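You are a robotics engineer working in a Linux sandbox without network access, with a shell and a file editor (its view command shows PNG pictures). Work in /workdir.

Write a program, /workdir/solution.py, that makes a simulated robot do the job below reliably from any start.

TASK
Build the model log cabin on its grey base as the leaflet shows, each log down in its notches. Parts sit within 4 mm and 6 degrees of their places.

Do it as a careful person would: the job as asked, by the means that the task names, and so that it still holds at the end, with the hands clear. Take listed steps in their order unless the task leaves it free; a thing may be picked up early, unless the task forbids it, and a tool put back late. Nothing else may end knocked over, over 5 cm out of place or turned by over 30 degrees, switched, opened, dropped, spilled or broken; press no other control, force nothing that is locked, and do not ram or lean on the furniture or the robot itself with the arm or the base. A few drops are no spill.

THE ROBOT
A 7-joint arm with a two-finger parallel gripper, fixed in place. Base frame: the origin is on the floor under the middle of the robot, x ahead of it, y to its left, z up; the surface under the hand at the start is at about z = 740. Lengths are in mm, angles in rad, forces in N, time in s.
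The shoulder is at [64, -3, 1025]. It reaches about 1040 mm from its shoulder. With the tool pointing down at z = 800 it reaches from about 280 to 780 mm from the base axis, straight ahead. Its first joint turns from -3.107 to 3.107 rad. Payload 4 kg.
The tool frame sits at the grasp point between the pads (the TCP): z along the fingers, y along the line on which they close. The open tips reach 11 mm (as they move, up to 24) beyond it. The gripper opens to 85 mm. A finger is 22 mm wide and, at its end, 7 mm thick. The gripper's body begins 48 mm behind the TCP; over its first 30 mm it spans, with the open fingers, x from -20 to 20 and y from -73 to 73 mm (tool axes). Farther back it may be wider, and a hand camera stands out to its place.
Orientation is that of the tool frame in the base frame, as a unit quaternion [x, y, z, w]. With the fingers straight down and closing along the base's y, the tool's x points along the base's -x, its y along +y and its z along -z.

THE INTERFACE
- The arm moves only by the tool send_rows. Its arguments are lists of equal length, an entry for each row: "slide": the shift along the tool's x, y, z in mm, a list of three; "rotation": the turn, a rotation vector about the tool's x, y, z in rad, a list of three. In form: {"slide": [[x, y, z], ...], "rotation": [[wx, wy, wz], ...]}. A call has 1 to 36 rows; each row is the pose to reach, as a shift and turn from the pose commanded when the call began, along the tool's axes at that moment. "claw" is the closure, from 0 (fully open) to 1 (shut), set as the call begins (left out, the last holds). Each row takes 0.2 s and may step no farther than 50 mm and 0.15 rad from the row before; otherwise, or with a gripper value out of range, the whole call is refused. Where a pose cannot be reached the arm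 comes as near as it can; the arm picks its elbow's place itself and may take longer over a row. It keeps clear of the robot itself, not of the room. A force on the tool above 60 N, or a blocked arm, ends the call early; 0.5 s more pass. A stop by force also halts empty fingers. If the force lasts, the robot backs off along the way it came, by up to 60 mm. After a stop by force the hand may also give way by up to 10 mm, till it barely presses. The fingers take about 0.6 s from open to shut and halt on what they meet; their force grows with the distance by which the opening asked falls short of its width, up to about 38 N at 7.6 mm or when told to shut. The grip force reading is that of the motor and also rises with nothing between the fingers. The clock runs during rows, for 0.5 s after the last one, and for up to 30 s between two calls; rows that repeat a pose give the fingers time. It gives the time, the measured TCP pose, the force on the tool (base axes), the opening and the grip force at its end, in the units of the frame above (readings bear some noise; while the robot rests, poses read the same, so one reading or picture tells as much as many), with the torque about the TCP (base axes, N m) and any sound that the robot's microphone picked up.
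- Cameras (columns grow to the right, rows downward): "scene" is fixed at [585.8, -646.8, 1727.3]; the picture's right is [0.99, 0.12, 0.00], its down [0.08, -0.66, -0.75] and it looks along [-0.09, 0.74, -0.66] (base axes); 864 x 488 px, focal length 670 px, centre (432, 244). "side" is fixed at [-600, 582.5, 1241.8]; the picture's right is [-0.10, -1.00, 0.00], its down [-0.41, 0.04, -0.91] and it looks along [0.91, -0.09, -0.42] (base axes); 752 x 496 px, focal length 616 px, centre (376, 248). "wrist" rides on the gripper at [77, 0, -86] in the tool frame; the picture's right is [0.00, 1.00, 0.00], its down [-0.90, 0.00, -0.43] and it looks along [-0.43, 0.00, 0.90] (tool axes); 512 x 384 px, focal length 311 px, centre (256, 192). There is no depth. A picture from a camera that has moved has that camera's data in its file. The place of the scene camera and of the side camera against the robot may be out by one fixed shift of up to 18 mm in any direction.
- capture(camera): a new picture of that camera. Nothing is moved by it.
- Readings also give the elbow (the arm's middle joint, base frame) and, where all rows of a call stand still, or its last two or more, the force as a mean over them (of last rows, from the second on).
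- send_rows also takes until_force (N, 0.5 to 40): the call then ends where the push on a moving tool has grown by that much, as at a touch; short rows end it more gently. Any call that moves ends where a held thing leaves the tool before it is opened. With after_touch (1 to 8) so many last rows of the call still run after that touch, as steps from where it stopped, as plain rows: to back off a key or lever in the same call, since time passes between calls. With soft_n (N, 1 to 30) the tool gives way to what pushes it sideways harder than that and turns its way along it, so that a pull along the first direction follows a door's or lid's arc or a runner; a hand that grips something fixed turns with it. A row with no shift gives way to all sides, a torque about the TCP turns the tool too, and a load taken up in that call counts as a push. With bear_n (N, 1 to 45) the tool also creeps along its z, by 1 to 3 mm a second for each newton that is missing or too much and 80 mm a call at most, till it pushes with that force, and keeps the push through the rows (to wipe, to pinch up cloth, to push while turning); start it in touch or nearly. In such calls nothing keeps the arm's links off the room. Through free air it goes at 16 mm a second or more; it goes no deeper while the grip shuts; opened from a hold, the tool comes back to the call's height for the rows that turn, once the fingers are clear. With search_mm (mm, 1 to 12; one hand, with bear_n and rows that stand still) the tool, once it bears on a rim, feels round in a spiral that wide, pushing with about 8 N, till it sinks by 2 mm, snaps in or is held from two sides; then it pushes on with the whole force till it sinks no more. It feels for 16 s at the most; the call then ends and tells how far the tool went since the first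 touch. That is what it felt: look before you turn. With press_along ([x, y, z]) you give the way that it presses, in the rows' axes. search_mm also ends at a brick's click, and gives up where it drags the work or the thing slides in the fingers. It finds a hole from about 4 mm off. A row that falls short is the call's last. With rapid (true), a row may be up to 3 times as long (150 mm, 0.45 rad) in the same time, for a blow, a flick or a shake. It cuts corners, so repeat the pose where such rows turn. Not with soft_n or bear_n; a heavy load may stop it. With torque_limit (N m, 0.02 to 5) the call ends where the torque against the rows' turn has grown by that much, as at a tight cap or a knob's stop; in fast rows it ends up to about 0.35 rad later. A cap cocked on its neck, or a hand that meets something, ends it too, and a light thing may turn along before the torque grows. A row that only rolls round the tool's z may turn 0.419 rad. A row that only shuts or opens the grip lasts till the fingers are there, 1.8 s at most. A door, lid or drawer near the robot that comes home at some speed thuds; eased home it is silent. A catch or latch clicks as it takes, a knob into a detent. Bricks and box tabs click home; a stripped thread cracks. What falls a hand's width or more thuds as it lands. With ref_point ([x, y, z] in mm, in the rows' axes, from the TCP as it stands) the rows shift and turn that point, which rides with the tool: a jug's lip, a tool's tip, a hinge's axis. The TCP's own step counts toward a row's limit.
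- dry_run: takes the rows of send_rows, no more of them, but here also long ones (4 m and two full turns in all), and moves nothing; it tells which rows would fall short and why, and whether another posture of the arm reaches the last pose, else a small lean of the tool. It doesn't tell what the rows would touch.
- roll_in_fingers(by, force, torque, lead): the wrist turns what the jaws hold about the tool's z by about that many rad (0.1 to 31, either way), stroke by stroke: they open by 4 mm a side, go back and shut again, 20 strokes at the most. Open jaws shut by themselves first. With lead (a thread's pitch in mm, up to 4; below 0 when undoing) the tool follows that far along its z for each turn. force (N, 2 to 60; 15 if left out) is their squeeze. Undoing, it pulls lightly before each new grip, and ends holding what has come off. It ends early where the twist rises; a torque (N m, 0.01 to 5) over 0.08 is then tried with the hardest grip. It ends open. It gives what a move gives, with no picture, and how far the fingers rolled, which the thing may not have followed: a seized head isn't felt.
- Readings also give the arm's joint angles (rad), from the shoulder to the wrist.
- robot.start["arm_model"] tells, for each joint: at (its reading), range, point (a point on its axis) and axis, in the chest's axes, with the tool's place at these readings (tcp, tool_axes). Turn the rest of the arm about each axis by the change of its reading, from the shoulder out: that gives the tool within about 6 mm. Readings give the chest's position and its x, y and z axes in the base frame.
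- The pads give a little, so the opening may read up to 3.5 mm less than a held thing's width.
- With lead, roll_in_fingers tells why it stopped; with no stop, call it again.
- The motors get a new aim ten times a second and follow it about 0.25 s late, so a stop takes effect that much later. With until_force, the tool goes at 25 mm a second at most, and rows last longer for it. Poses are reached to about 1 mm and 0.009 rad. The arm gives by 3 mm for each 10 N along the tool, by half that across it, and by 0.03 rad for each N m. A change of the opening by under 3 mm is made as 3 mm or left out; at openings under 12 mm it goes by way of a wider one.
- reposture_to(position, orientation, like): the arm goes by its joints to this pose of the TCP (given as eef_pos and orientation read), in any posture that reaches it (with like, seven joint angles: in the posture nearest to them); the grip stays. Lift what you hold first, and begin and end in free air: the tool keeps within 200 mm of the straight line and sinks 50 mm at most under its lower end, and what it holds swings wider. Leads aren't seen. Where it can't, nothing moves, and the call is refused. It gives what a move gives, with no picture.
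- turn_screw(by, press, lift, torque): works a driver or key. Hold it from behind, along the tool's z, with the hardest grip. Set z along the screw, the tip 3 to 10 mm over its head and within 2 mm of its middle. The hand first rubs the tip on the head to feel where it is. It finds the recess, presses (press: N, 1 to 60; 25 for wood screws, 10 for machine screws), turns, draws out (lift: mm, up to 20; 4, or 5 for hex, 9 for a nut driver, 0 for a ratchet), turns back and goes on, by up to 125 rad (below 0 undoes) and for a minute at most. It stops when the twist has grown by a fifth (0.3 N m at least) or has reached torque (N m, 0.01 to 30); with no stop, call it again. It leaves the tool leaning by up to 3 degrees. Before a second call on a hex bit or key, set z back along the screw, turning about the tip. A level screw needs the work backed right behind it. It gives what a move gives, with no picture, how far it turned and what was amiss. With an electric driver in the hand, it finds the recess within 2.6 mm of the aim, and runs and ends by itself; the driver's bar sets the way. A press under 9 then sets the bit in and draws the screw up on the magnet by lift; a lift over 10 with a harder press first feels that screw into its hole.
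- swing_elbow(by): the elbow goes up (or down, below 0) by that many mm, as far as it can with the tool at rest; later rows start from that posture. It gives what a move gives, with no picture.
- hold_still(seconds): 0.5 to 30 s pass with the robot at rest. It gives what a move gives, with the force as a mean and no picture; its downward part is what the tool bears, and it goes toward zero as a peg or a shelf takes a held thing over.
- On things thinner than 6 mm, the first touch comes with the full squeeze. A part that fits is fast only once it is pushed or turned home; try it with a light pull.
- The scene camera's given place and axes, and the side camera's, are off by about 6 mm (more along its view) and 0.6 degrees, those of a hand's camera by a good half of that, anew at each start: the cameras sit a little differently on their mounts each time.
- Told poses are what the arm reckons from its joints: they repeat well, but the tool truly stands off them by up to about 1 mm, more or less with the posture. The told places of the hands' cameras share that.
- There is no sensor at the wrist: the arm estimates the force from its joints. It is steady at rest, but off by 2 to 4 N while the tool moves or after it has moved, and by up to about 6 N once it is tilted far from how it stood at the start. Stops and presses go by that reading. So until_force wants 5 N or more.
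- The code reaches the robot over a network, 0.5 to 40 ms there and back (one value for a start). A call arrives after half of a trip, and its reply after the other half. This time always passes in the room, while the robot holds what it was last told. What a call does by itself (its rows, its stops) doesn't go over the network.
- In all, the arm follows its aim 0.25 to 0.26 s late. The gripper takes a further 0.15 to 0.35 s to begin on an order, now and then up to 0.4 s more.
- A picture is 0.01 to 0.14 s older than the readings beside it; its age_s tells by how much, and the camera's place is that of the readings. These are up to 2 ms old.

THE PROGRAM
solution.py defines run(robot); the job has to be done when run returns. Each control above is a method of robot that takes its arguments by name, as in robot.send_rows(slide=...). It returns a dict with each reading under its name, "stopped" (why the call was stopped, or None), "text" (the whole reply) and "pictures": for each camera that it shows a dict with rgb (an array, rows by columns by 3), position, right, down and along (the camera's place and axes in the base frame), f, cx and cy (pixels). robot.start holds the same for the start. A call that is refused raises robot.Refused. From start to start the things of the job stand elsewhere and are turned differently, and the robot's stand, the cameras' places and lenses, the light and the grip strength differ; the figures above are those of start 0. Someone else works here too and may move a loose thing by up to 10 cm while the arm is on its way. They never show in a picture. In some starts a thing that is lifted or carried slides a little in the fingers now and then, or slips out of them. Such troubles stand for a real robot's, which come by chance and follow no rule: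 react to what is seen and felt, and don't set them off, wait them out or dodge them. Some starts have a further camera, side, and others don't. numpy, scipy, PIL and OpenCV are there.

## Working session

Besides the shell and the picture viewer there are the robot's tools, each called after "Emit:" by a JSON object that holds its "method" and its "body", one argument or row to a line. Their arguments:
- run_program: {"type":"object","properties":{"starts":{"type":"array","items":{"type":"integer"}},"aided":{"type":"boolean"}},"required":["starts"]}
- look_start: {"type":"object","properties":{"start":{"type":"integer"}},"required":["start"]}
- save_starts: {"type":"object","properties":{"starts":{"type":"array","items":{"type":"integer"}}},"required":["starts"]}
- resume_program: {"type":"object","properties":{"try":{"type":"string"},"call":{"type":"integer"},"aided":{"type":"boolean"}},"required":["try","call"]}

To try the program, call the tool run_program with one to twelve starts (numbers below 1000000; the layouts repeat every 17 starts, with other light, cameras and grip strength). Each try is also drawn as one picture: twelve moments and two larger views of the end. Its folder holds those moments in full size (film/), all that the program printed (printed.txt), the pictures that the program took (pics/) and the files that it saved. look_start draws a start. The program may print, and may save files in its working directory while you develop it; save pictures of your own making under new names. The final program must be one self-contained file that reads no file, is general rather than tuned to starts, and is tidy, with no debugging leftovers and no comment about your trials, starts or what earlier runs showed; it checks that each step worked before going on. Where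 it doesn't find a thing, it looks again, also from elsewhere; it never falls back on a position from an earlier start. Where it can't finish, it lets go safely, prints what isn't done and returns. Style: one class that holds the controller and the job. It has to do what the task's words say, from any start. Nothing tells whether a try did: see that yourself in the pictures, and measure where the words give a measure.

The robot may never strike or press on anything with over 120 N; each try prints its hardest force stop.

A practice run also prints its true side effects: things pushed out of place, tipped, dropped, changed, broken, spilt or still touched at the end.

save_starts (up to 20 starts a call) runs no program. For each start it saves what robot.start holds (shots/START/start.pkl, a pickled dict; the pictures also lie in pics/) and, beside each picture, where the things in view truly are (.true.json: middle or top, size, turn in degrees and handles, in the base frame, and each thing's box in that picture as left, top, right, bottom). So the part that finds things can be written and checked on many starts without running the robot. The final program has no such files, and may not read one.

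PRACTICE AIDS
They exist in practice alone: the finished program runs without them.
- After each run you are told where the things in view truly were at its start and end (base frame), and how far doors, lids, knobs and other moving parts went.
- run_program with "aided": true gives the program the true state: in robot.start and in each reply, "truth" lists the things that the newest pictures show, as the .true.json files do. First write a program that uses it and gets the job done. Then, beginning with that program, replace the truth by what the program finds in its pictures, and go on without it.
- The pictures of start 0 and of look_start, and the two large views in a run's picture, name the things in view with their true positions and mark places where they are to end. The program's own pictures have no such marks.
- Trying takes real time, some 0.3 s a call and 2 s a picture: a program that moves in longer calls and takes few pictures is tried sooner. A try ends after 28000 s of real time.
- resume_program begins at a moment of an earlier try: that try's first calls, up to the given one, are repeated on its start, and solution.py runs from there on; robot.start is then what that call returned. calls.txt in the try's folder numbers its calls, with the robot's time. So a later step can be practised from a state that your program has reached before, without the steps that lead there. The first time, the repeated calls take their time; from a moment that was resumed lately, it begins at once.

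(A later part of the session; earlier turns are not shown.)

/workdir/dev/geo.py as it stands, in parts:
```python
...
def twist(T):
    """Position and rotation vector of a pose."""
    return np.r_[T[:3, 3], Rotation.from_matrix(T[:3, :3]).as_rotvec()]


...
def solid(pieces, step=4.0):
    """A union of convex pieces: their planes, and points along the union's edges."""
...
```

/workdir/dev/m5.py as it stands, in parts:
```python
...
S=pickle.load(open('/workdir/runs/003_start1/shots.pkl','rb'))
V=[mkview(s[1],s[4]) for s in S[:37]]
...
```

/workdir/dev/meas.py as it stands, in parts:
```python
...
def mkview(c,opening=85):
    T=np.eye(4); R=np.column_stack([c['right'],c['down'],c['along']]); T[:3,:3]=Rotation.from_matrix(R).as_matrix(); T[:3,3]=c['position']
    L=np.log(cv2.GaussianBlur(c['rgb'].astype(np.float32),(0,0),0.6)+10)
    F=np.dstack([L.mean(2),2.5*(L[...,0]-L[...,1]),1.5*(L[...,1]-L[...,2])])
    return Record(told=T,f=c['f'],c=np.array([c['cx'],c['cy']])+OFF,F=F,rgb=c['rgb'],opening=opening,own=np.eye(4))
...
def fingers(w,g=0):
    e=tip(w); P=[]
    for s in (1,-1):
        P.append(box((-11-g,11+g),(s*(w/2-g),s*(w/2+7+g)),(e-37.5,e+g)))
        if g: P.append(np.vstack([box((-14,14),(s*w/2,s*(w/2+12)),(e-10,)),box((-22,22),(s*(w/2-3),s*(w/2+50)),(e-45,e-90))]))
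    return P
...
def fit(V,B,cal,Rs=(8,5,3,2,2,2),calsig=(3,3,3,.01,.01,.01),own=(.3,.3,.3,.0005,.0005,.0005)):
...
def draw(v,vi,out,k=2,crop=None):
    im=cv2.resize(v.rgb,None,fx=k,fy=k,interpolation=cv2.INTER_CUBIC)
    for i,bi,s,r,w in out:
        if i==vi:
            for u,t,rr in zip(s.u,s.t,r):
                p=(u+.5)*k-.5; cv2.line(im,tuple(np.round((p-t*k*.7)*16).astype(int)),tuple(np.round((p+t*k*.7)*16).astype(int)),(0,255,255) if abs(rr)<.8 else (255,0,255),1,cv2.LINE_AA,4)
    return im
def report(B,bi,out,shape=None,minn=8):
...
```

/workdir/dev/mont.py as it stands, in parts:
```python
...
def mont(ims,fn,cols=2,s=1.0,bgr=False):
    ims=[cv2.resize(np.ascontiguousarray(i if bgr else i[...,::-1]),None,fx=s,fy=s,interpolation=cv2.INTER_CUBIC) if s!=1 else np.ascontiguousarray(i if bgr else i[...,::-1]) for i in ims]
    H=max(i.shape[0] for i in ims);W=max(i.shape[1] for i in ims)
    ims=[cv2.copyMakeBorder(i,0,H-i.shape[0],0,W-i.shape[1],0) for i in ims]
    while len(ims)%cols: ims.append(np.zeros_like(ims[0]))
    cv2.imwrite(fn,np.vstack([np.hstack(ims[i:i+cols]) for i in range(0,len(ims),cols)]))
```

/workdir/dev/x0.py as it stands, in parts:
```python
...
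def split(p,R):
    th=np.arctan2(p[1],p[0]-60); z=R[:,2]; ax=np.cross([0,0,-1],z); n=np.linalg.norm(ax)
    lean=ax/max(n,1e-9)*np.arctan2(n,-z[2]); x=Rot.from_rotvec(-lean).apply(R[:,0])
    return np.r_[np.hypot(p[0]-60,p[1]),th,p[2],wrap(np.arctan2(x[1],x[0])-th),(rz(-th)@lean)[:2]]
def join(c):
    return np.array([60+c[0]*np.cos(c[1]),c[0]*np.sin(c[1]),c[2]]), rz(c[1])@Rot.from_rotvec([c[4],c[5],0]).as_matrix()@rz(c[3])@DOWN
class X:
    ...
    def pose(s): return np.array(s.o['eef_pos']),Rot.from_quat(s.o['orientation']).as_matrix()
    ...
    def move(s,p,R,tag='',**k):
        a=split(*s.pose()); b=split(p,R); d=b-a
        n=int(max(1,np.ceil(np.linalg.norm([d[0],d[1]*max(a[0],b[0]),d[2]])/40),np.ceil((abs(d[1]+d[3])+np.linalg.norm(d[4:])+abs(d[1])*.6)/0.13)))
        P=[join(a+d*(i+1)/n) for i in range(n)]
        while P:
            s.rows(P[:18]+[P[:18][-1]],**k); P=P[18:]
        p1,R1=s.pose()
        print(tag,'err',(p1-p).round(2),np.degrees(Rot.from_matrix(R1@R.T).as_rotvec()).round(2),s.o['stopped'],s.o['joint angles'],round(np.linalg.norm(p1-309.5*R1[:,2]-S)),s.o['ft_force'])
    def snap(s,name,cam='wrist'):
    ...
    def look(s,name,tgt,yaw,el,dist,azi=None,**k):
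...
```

View /workdir/tmp/a.png

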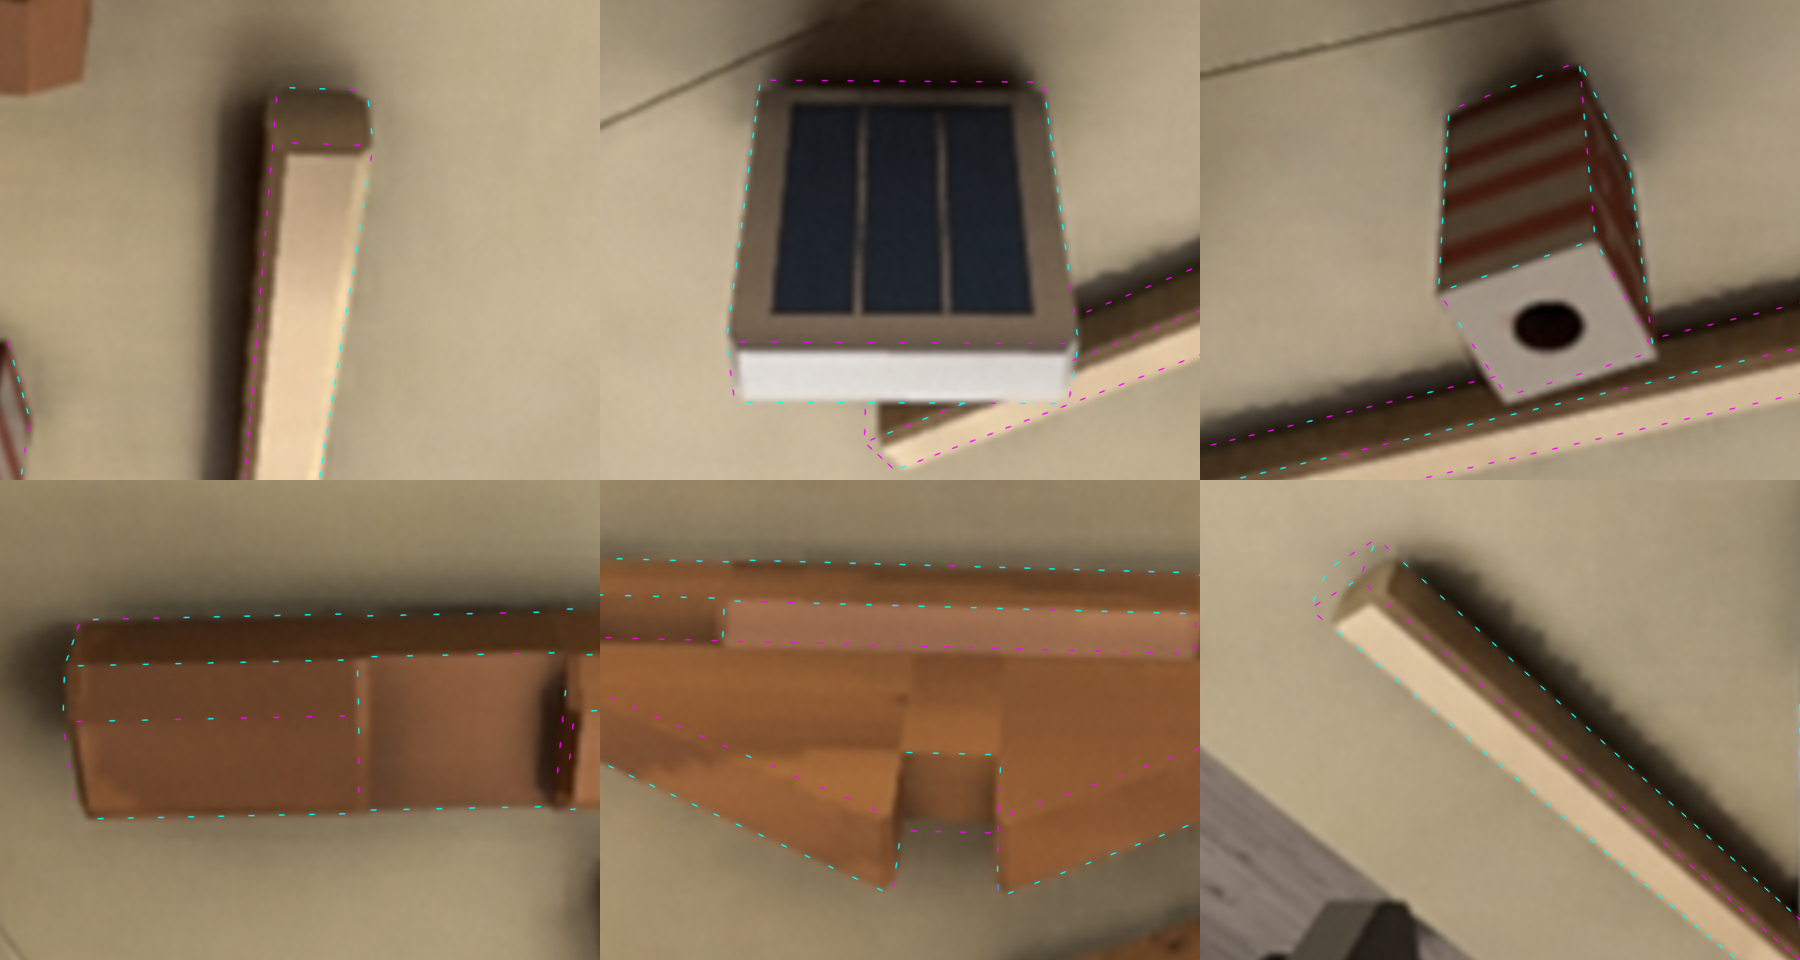

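```bash
cd /workdir/dev; cat > m8.py <<'E'
from m5 import *
import io,contextlib
F=(50,50,0,0,0,.3)
Ts=pickle.load(open('T7.pkl','rb'))
def rep(B,i,out,**k):
    f=io.StringIO()
    with contextlib.redirect_stdout(f): report(B,i,out,**k)
    print('\n'.join(l for l in f.getvalue().splitlines()))
def oct(w,h,c): return [(s*a,t*b) for a,b in [(w,h-c),(w-c,h)] for s in (1,-1) for t in (1,-1)]
beam=[bar((-96,96),oct(6,6,1.7))+[0,0,6]]
c=1.5
door=[np.vstack([box((-22,22),(-6+c,6-c),(c,54-c)),box((-22+c,22-c),(-6,6),(c,54-c)),box((-22+c,22-c),(-6+c,6-c),(0,54))])]
B=[Record(shape=solid(door),T=Ts[2],sig=F),Record(shape=solid([box((-10.5,10.5),(-10.5,10.5),(0,40))]),T=Ts[3],sig=F),Record(shape=solid(beam),T=Ts[4],sig=F)]
cal,out=fit(V,B,cal,Rs=(8,6,4,3,3),calsig=(0,)*6)
rep(B,0,out,minn=30);rep(B,2,out,minn=5)
def cr(V,i,x,y,out,k=4): return draw(V[i],i,out,k)[max(0,y*k-240):y*k+240,max(0,x*k-300):x*k+300]
ims=[cr(V,19,270,200,out),cr(V,11,255,185,out),cr(V,12,170,190,out)]
W=[mkview(s[1],s[4]) for s in S[45:56]]
B=[Record(shape=lambda v:solid(fingers(v.opening),2.5),T=np.eye(4),held=1,sig=(3,3,3,.01,.01,.01))]
cal,out=fit(W,B,cal,Rs=(14,10,8,6,4,3,3),calsig=(0,)*6)
print(twist(B[0].T))
ims+=[cr(W,0,140,290,out),cr(W,3,256,250,out),cr(W,7,256,250,out)]
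mont(ims,'/workdir/tmp/a.png',3,1)
E
python3 m8.py | sed 's/  */ /g'
```

```text
dir [0. 0. 1.] at [-22. 4.5 0. ] off [ 0.1 0.79 -0. ] n 54 sd [0.3 1.2 1.8]
dir [0. 0. 1.] at [-20.5 6. 0. ] off [-0.39 -0.12 -0. ] n 79 sd [0.4 0.3 1.8]
dir [0. 0. 1.] at [20.5 -6. 0. ] off [-0.08 -0.19 0. ] n 50 sd [1.5 0.5 1.8]
dir [0. 0. 1.] at [20.5 6. 0. ] off [ 0.65 0.03 -0. ] n 61 sd [0.5 0.2 1.8]
dir [0. 0. 1.] at [22. 4.5 0. ] off [-0.01 0.8 0. ] n 52 sd [0.2 1.2 1.8]
dir [1. 0. 0.] at [ 0. -6. 52.5] off [ 0. -0.09 0.28] n 84 sd [1.8 0.2 0.6]
dir [1. 0. 0.] at [ 0. -4.5 54. ] off [-0. 0.06 0.69] n 48 sd [1.8 0.3 0.8]
dir [1. 0. 0.] at [ 0. 4.5 54. ] off [-0. 0.11 0.09] n 109 sd [1.8 0.2 0.3]
dir [1. 0. 0.] at [0. 6. 1.5] off [0. 0.11 0.22] n 116 sd [1.8 0.2 0.4]
dir [1. 0. 0.] at [ 0. 6. 52.5] off [-0. 0.09 0.14] n 49 sd [1.8 0.2 0.5]
dir [0. 0. 1.] at [-96. -6. 0.] off [-0.01 0.11 -0. ] n 9 sd [0.7 0.8 1.8]
dir [0. 0. 1.] at [96. -6. 0.] off [-0.13 -0.03 0. ] n 10 sd [0.6 0.7 1.8]
dir [0. 1. 0.] at [-96. 0. 12.] off [-0.18 0. 0.06] n 12 sd [0.4 1.8 0.8]
dir [0. 1. 0.] at [96. 0. 12.] off [ 0.26 -0. 0.05] n 11 sd [0.7 1.8 0.9]
dir [1. 0. 0.] at [ 0. -6. 1.7] off [ 0. -0.16 0.39] n 332 sd [1.8 0.1 0.3]
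dir [1. 0. 0.] at [ 0. -6. 10.3] off [-0. -0.08 -0.36] n 311 sd [1.8 0.2 0.3]
dir [1. 0. 0.] at [ 0. -4.3 0. ] off [-0. 0.18 0.14] n 58 sd [1.8 1.3 1.3]
dir [1. 0. 0.] at [ 0. -4.3 12. ] off [ 0. -0.01 0. ] n 395 sd [1.8 0.1 0.2]
dir [1. 0. 0.] at [ 0. 4.3 12. ] off [-0. 0.01 0.06] n 165 sd [1.8 0.3 0.4]
dir [1. 0. 0.] at [ 0. 6. 10.3] off [0. 0.03 0.19] n 326 sd [1.8 0.1 0.3]
[ 0.16 0.16 -1.16 0. -0.01 0. ]
```

View /workdir/tmp/a.png

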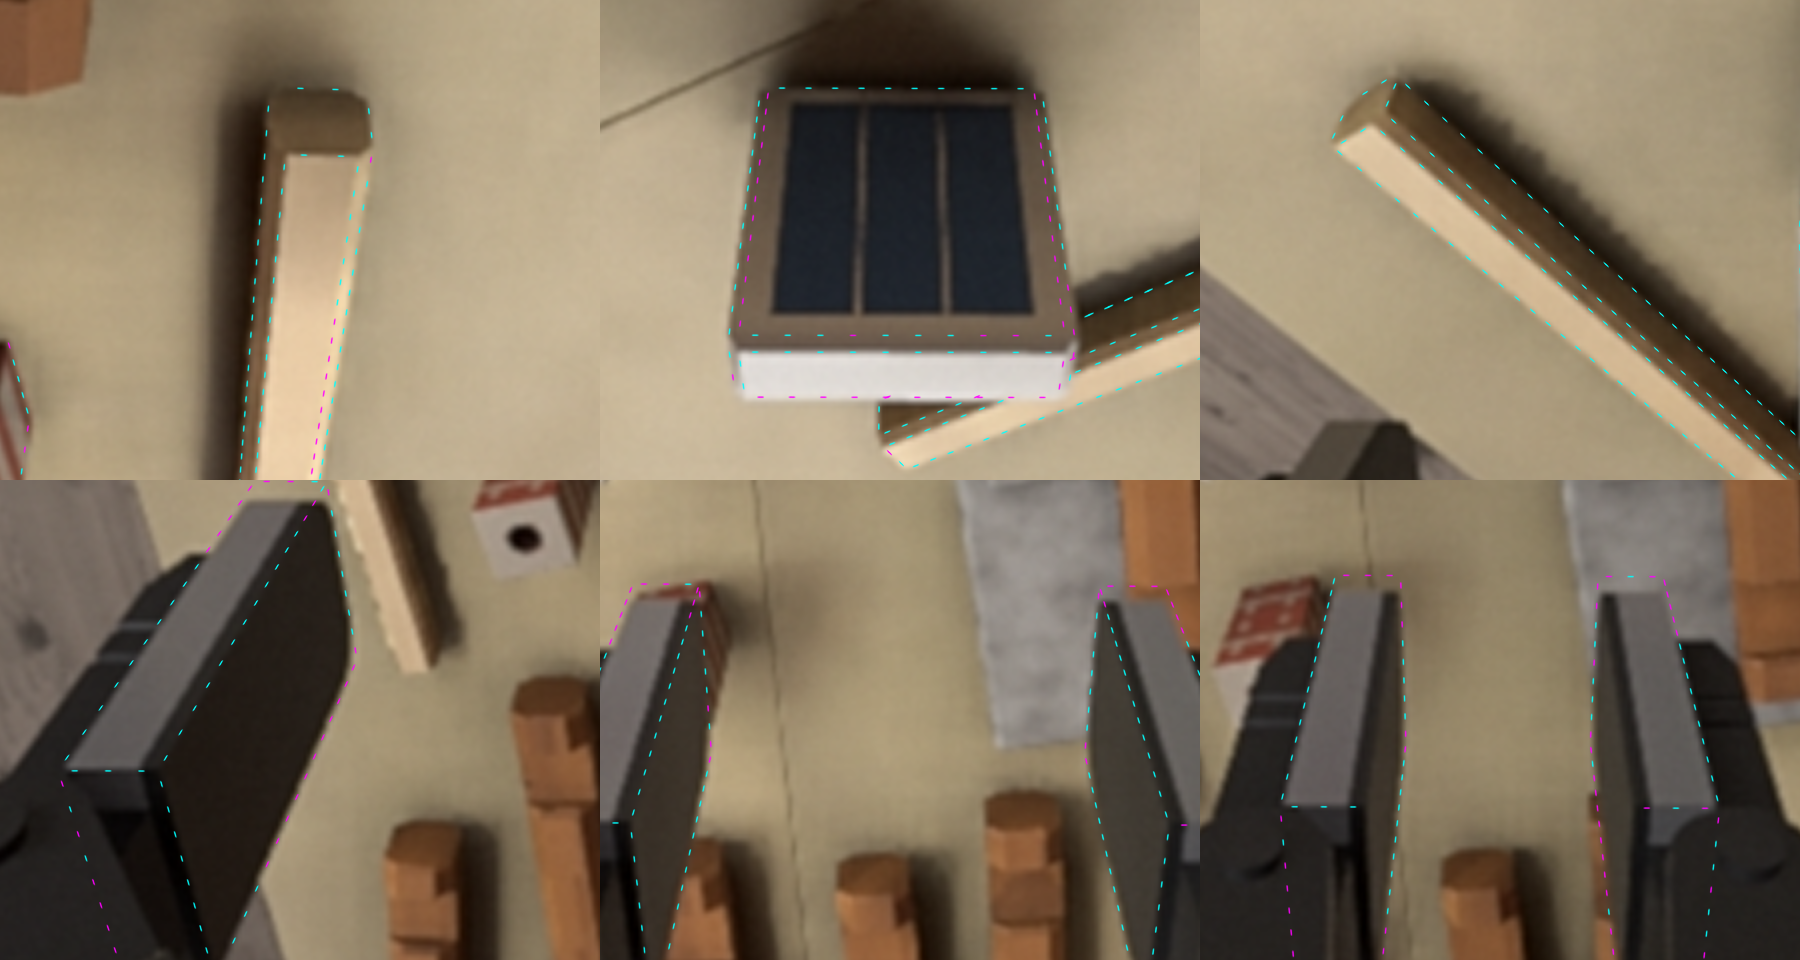

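```bash
cd /workdir; cat > dev/e3.py <<'E'
def run(robot):
    x=X(robot)
    c=robot.start['pictures']['scene']
    L=np.log(c['rgb'].astype(np.float32)+10); a=L[...,0]-L[...,1]; b=L[...,1]-L[...,2]
    import cv2
    m=cv2.erode(((a>.3)&(b>.3)).astype(np.uint8),np.ones((2,2)))>0
    v,u=np.nonzero(m); r=c['along']+np.outer(u-c['cx'],c['right'])/c['f']+np.outer(v-c['cy'],c['down'])/c['f']
    P=c['position']+r*((755-c['position'][2])/r[:,2:]); rr=np.hypot(P[:,0]-60,P[:,1]); th=np.degrees(np.arctan2(P[:,1],P[:,0]-60))[(rr>280)&(rr<950)]
    lo,hi=np.percentile(th,[1,99]); print('range',lo,hi,len(th))
    p,R=x.pose()
    k=split(p,R); k[2]=max(k[2],1060); x.move(*join(k))
    n=int(np.ceil((hi-lo)/17))+1
    A=np.linspace(lo,hi,n)
    for rc,AA in ((500,A[::-1]),(730,A)):
        for t in AA:
            x.look('s',[60+rc*np.cos(np.radians(t)),rc*np.sin(np.radians(t)),740],t,90,430)
    pickle.dump(x.shots,open('shots.pkl','wb'))
    import sys; print('done')
E
cat dev/x0.py dev/e3.py > solution.py; sed -i "s/        print(tag,'err'/        if np.abs(p1-p).max()>2 or s.o['stopped']: print(tag,'err'/" solution.py
```

```text
(no output)
```

Emit:
{"method": "run_program", "body": {
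  "starts": [3,7,10,13,14,16]
}}

```text
start 3: the program ran to its end; ended at 32 s after 34 calls; force stops 0; side effects: none; picture: runs/005_start3/film.png
truly, at the start (base frame, mm): cabin base middle [709.0, 25.0, 752.0], turned -4.0 degrees; cabin door middle [528.0, -94.0, 767.0], turned -108.0 degrees; cross log middle [529.0, 166.0, 751.0], turned 0.0 degrees; cross log middle [541.0, 226.0, 751.0], turned 174.0 degrees; long log middle [450.0, -279.0, 751.0], turned -88.0 degrees; short log middle [485.0, -441.0, 751.0], turned -57.0 degrees; short log middle [614.0, -470.0, 751.0], turned -108.0 degrees; cross log middle [550.0, 281.0, 751.0], turned -8.0 degrees; cross log middle [548.0, 358.0, 751.0], turned 168.0 degrees; long log middle [503.0, -252.0, 751.0], turned -91.0 degrees; short log middle [724.0, -321.0, 751.0], turned 99.0 degrees; short log middle [499.0, -569.0, 751.0], turned 174.0 degrees; cross log middle [486.0, 529.0, 751.0], turned -46.0 degrees; cross log middle [625.0, 523.0, 751.0], turned -114.0 degrees; long log middle [578.0, -298.0, 751.0], turned -90.0 degrees; long log middle [627.0, -274.0, 751.0], turned -86.0 degrees
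truly, at the end (base frame, mm): cabin base middle [709.0, 25.0, 752.0], turned -4.0 degrees; cabin door middle [528.0, -94.0, 767.0], turned -108.0 degrees; cross log middle [529.0, 166.0, 751.0], turned 0.0 degrees; cross log middle [541.0, 226.0, 751.0], turned 174.0 degrees; long log middle [450.0, -279.0, 751.0], turned -88.0 degrees; short log middle [485.0, -441.0, 751.0], turned -57.0 degrees; short log middle [614.0, -470.0, 751.0], turned -108.0 degrees; cross log middle [550.0, 281.0, 751.0], turned -8.0 degrees; cross log middle [548.0, 358.0, 751.0], turned 168.0 degrees; long log middle [503.0, -252.0, 751.0], turned -91.0 degrees; short log middle [724.0, -321.0, 751.0], turned 99.0 degrees; short log middle [499.0, -569.0, 751.0], turned 174.0 degrees; cross log middle [486.0, 529.0, 751.0], turned -46.0 degrees; cross log middle [625.0, 523.0, 751.0], turned -114.0 degrees; long log middle [578.0, -298.0, 751.0], turned -90.0 degrees; long log middle [627.0, -274.0, 751.0], turned -86.0 degrees
range -52.69632673401817 50.01858262619483 7598
done

start 7: the program ran to its end; ended at 29 s after 30 calls; force stops 0; side effects: none; picture: runs/005_start7/film.png
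truly, at the start (base frame, mm): cabin base middle [570.0, 422.0, 752.0], turned -46.0 degrees; cabin door middle [443.0, 273.0, 767.0], turned -40.0 degrees; cross log middle [375.0, 467.0, 751.0], turned 43.0 degrees; cross log middle [316.0, 483.0, 751.0], turned 41.0 degrees; long log middle [614.0, 51.0, 751.0], turned -46.0 degrees; short log middle [725.0, -61.0, 751.0], turned 153.0 degrees; short log middle [842.0, -51.0, 751.0], turned 7.0 degrees; cross log middle [280.0, 522.0, 751.0], turned 50.0 degrees; cross log middle [305.0, 616.0, 751.0], turned 41.0 degrees; long log middle [636.0, 107.0, 751.0], turned -45.0 degrees; short log middle [842.0, 75.0, 751.0], turned 154.0 degrees; short log middle [794.0, 30.0, 751.0], turned 158.0 degrees; cross log middle [168.0, 620.0, 751.0], turned 26.0 degrees; cross log middle [92.0, 690.0, 751.0], turned 62.0 degrees; long log middle [650.0, 163.0, 751.0], turned -50.0 degrees; long log middle [718.0, 191.0, 751.0], turned -48.0 degrees
truly, at the end (base frame, mm): cabin base middle [570.0, 422.0, 752.0], turned -46.0 degrees; cabin door middle [443.0, 273.0, 767.0], turned -40.0 degrees; cross log middle [375.0, 467.0, 751.0], turned 43.0 degrees; cross log middle [316.0, 483.0, 751.0], turned 41.0 degrees; long log middle [614.0, 51.0, 751.0], turned -46.0 degrees; short log middle [725.0, -61.0, 751.0], turned 153.0 degrees; short log middle [842.0, -51.0, 751.0], turned 7.0 degrees; cross log middle [280.0, 522.0, 751.0], turned 50.0 degrees; cross log middle [305.0, 616.0, 751.0], turned 41.0 degrees; long log middle [636.0, 107.0, 751.0], turned -45.0 degrees; short log middle [842.0, 75.0, 751.0], turned 154.0 degrees; short log middle [794.0, 30.0, 751.0], turned 158.0 degrees; cross log middle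 [168.0, 620.0, 751.0], turned 26.0 degrees; cross log middle [92.0, 690.0, 751.0], turned 62.0 degrees; long log middle [650.0, 163.0, 751.0], turned -50.0 degrees; long log middle [718.0, 191.0, 751.0], turned -48.0 degrees
range -6.120359737972735 88.95680655892588 8954
done

start 10: the program ran to its end; ended at 32 s after 33 calls; force stops 0; side effects: none; picture: runs/005_start10/film.png
truly, at the start (base frame, mm): cabin base middle [388.0, 442.0, 752.0], turned 46.0 degrees; cabin door middle [349.0, 248.0, 767.0], turned -48.0 degrees; cross log middle [172.0, 434.0, 751.0], turned 46.0 degrees; cross log middle [113.0, 464.0, 751.0], turned 42.0 degrees; long log middle [398.0, 109.0, 751.0], turned 127.0 degrees; short log middle [721.0, 32.0, 751.0], turned -130.0 degrees; short log middle [556.0, -23.0, 751.0], turned -55.0 degrees; cross log middle [203.0, 555.0, 751.0], turned -44.0 degrees; cross log middle [78.0, 490.0, 751.0], turned 44.0 degrees; long log middle [472.0, 135.0, 751.0], turned -47.0 degrees; short log middle [625.0, 71.0, 751.0], turned -122.0 degrees; short log middle [797.0, 230.0, 751.0], turned -70.0 degrees; cross log middle [42.0, 569.0, 751.0], turned 59.0 degrees; cross log middle [-41.0, 671.0, 751.0], turned 64.0 degrees; long log middle [480.0, 207.0, 751.0], turned -41.0 degrees; long log middle [547.0, 218.0, 751.0], turned -40.0 degrees
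truly, at the end (base frame, mm): cabin base middle [388.0, 442.0, 752.0], turned 46.0 degrees; cabin door middle [349.0, 248.0, 767.0], turned -48.0 degrees; cross log middle [172.0, 434.0, 751.0], turned 46.0 degrees; cross log middle [113.0, 464.0, 751.0], turned 42.0 degrees; long log middle [398.0, 109.0, 751.0], turned 127.0 degrees; short log middle [721.0, 32.0, 751.0], turned -130.0 degrees; short log middle [556.0, -23.0, 751.0], turned -55.0 degrees; cross log middle [203.0, 555.0, 751.0], turned -44.0 degrees; cross log middle [78.0, 490.0, 751.0], turned 44.0 degrees; long log middle [472.0, 135.0, 751.0], turned -47.0 degrees; short log middle [625.0, 71.0, 751.0], turned -122.0 degrees; short log middle [797.0, 230.0, 751.0], turned -70.0 degrees; cross log middle [42.0, 569.0, 751.0], turned 59.0 degrees; cross log middle [-41.0, 671.0, 751.0], turned 64.0 degrees; long log middle [480.0, 207.0, 751.0], turned -41.0 degrees; long log middle [547.0, 218.0, 751.0], turned -40.0 degrees
range -4.614189775334408 98.59139033732501 6034
done

start 13: the program ran to its end; ended at 33 s after 34 calls; force stops 0; side effects: none; picture: runs/005_start13/film.png
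truly, at the start (base frame, mm): cabin base middle [477.0, 425.0, 752.0], turned -50.0 degrees; cabin door middle [381.0, 233.0, 767.0], turned -56.0 degrees; cross log middle [253.0, 423.0, 751.0], turned 45.0 degrees; cross log middle [204.0, 451.0, 751.0], turned 53.0 degrees; long log middle [494.0, 117.0, 751.0], turned -46.0 degrees; short log middle [637.0, 9.0, 751.0], turned 97.0 degrees; short log middle [894.0, 92.0, 751.0], turned 139.0 degrees; cross log middle [196.0, 514.0, 751.0], turned 44.0 degrees; cross log middle [141.0, 534.0, 751.0], turned 44.0 degrees; long log middle [536.0, 132.0, 751.0], turned -45.0 degrees; short log middle [663.0, -110.0, 751.0], turned -55.0 degrees; short log middle [790.0, -63.0, 751.0], turned -2.0 degrees; cross log middle [77.0, 624.0, 751.0], turned -165.0 degrees; cross log middle [-5.0, 692.0, 751.0], turned 41.0 degrees; long log middle [580.0, 196.0, 751.0], turned -40.0 degrees; long log middle [679.0, 215.0, 751.0], turned 119.0 degrees
truly, at the end (base frame, mm): cabin base middle [477.0, 425.0, 752.0], turned -50.0 degrees; cabin door middle [381.0, 233.0, 767.0], turned -56.0 degrees; cross log middle [253.0, 423.0, 751.0], turned 45.0 degrees; cross log middle [204.0, 451.0, 751.0], turned 53.0 degrees; long log middle [494.0, 117.0, 751.0], turned -46.0 degrees; short log middle [637.0, 9.0, 751.0], turned 97.0 degrees; short log middle [894.0, 92.0, 751.0], turned 139.0 degrees; cross log middle [196.0, 514.0, 751.0], turned 44.0 degrees; cross log middle [141.0, 534.0, 751.0], turned 44.0 degrees; long log middle [536.0, 132.0, 751.0], turned -45.0 degrees; short log middle [663.0, -110.0, 751.0], turned -55.0 degrees; short log middle [790.0, -63.0, 751.0], turned -2.0 degrees; cross log middle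 [77.0, 624.0, 751.0], turned -165.0 degrees; cross log middle [-5.0, 692.0, 751.0], turned 41.0 degrees; long log middle [580.0, 196.0, 751.0], turned -40.0 degrees; long log middle [679.0, 215.0, 751.0], turned 119.0 degrees
range -8.311912008393904 99.1601850846792 4367
done

start 14: the program ran to its end; ended at 33 s after 33 calls; force stops 0; side effects: none; picture: runs/005_start14/film.png
truly, at the start (base frame, mm): cabin base middle [419.0, 448.0, 752.0], turned -134.0 degrees; cabin door middle [356.0, 223.0, 767.0], turned -59.0 degrees; cross log middle [186.0, 405.0, 751.0], turned 50.0 degrees; cross log middle [132.0, 447.0, 751.0], turned 55.0 degrees; long log middle [410.0, 94.0, 751.0], turned -36.0 degrees; short log middle [687.0, 153.0, 751.0], turned -139.0 degrees; short log middle [558.0, 323.0, 751.0], turned 119.0 degrees; cross log middle [95.0, 496.0, 751.0], turned 41.0 degrees; cross log middle [77.0, 559.0, 751.0], turned 45.0 degrees; long log middle [461.0, 133.0, 751.0], turned -51.0 degrees; short log middle [576.0, 47.0, 751.0], turned 40.0 degrees; short log middle [626.0, -92.0, 751.0], turned 56.0 degrees; cross log middle [48.0, 761.0, 751.0], turned 178.0 degrees; cross log middle [-82.0, 632.0, 751.0], turned -100.0 degrees; long log middle [526.0, 193.0, 751.0], turned -54.0 degrees; long log middle [759.0, 51.0, 751.0], turned -148.0 degrees
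truly, at the end (base frame, mm): cabin base middle [419.0, 448.0, 752.0], turned -134.0 degrees; cabin door middle [356.0, 223.0, 767.0], turned -59.0 degrees; cross log middle [186.0, 405.0, 751.0], turned 50.0 degrees; cross log middle [132.0, 447.0, 751.0], turned 55.0 degrees; long log middle [410.0, 94.0, 751.0], turned -36.0 degrees; short log middle [687.0, 153.0, 751.0], turned -139.0 degrees; short log middle [558.0, 323.0, 751.0], turned 119.0 degrees; cross log middle [95.0, 496.0, 751.0], turned 41.0 degrees; cross log middle [77.0, 559.0, 751.0], turned 45.0 degrees; long log middle [461.0, 133.0, 751.0], turned -51.0 degrees; short log middle [576.0, 47.0, 751.0], turned 40.0 degrees; short log middle [626.0, -92.0, 751.0], turned 56.0 degrees; cross log middle [48.0, 761.0, 751.0], turned 178.0 degrees; cross log middle [-82.0, 632.0, 751.0], turned -100.0 degrees; long log middle [526.0, 193.0, 751.0], turned -54.0 degrees; long log middle [759.0, 51.0, 751.0], turned -148.0 degrees
range -10.982795164886339 104.21075648484009 5813
done

start 16: the program ran to its end; ended at 26 s after 26 calls; force stops 0; side effects: none; picture: runs/005_start16/film.png
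truly, at the start (base frame, mm): cabin base middle [763.0, 76.0, 752.0], turned -95.0 degrees; cabin door middle [618.0, 93.0, 767.0], turned -72.0 degrees; cross log middle [630.0, 272.0, 751.0], turned 3.0 degrees; cross log middle [600.0, 328.0, 751.0], turned 4.0 degrees; long log middle [548.0, -185.0, 751.0], turned -97.0 degrees; short log middle [536.0, -328.0, 751.0], turned -23.0 degrees; short log middle [670.0, -142.0, 751.0], turned -101.0 degrees; cross log middle [590.0, 392.0, 751.0], turned -2.0 degrees; cross log middle [604.0, 439.0, 751.0], turned -1.0 degrees; long log middle [845.0, -210.0, 751.0], turned -121.0 degrees; short log middle [624.0, -274.0, 751.0], turned -95.0 degrees; short log middle [673.0, -303.0, 751.0], turned -86.0 degrees; cross log middle [556.0, 480.0, 751.0], turned 1.0 degrees; cross log middle [697.0, 573.0, 751.0], turned 152.0 degrees; long log middle [613.0, -125.0, 751.0], turned -85.0 degrees; long log middle [737.0, -427.0, 751.0], turned -12.0 degrees
truly, at the end (base frame, mm): cabin base middle [763.0, 76.0, 752.0], turned -95.0 degrees; cabin door middle [618.0, 93.0, 767.0], turned -72.0 degrees; cross log middle [630.0, 272.0, 751.0], turned 3.0 degrees; cross log middle [600.0, 328.0, 751.0], turned 4.0 degrees; long log middle [548.0, -185.0, 751.0], turned -97.0 degrees; short log middle [536.0, -328.0, 751.0], turned -23.0 degrees; short log middle [670.0, -142.0, 751.0], turned -101.0 degrees; cross log middle [590.0, 392.0, 751.0], turned -2.0 degrees; cross log middle [604.0, 439.0, 751.0], turned -1.0 degrees; long log middle [845.0, -210.0, 751.0], turned -121.0 degrees; short log middle [624.0, -274.0, 751.0], turned -95.0 degrees; short log middle [673.0, -303.0, 751.0], turned -86.0 degrees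; cross log middle [556.0, 480.0, 751.0], turned 1.0 degrees; cross log middle [697.0, 573.0, 751.0], turned 152.0 degrees; long log middle [613.0, -125.0, 751.0], turned -85.0 degrees; long log middle [737.0, -427.0, 751.0], turned -12.0 degrees
range -33.56463883259036 45.9449322077712 7545
done
```

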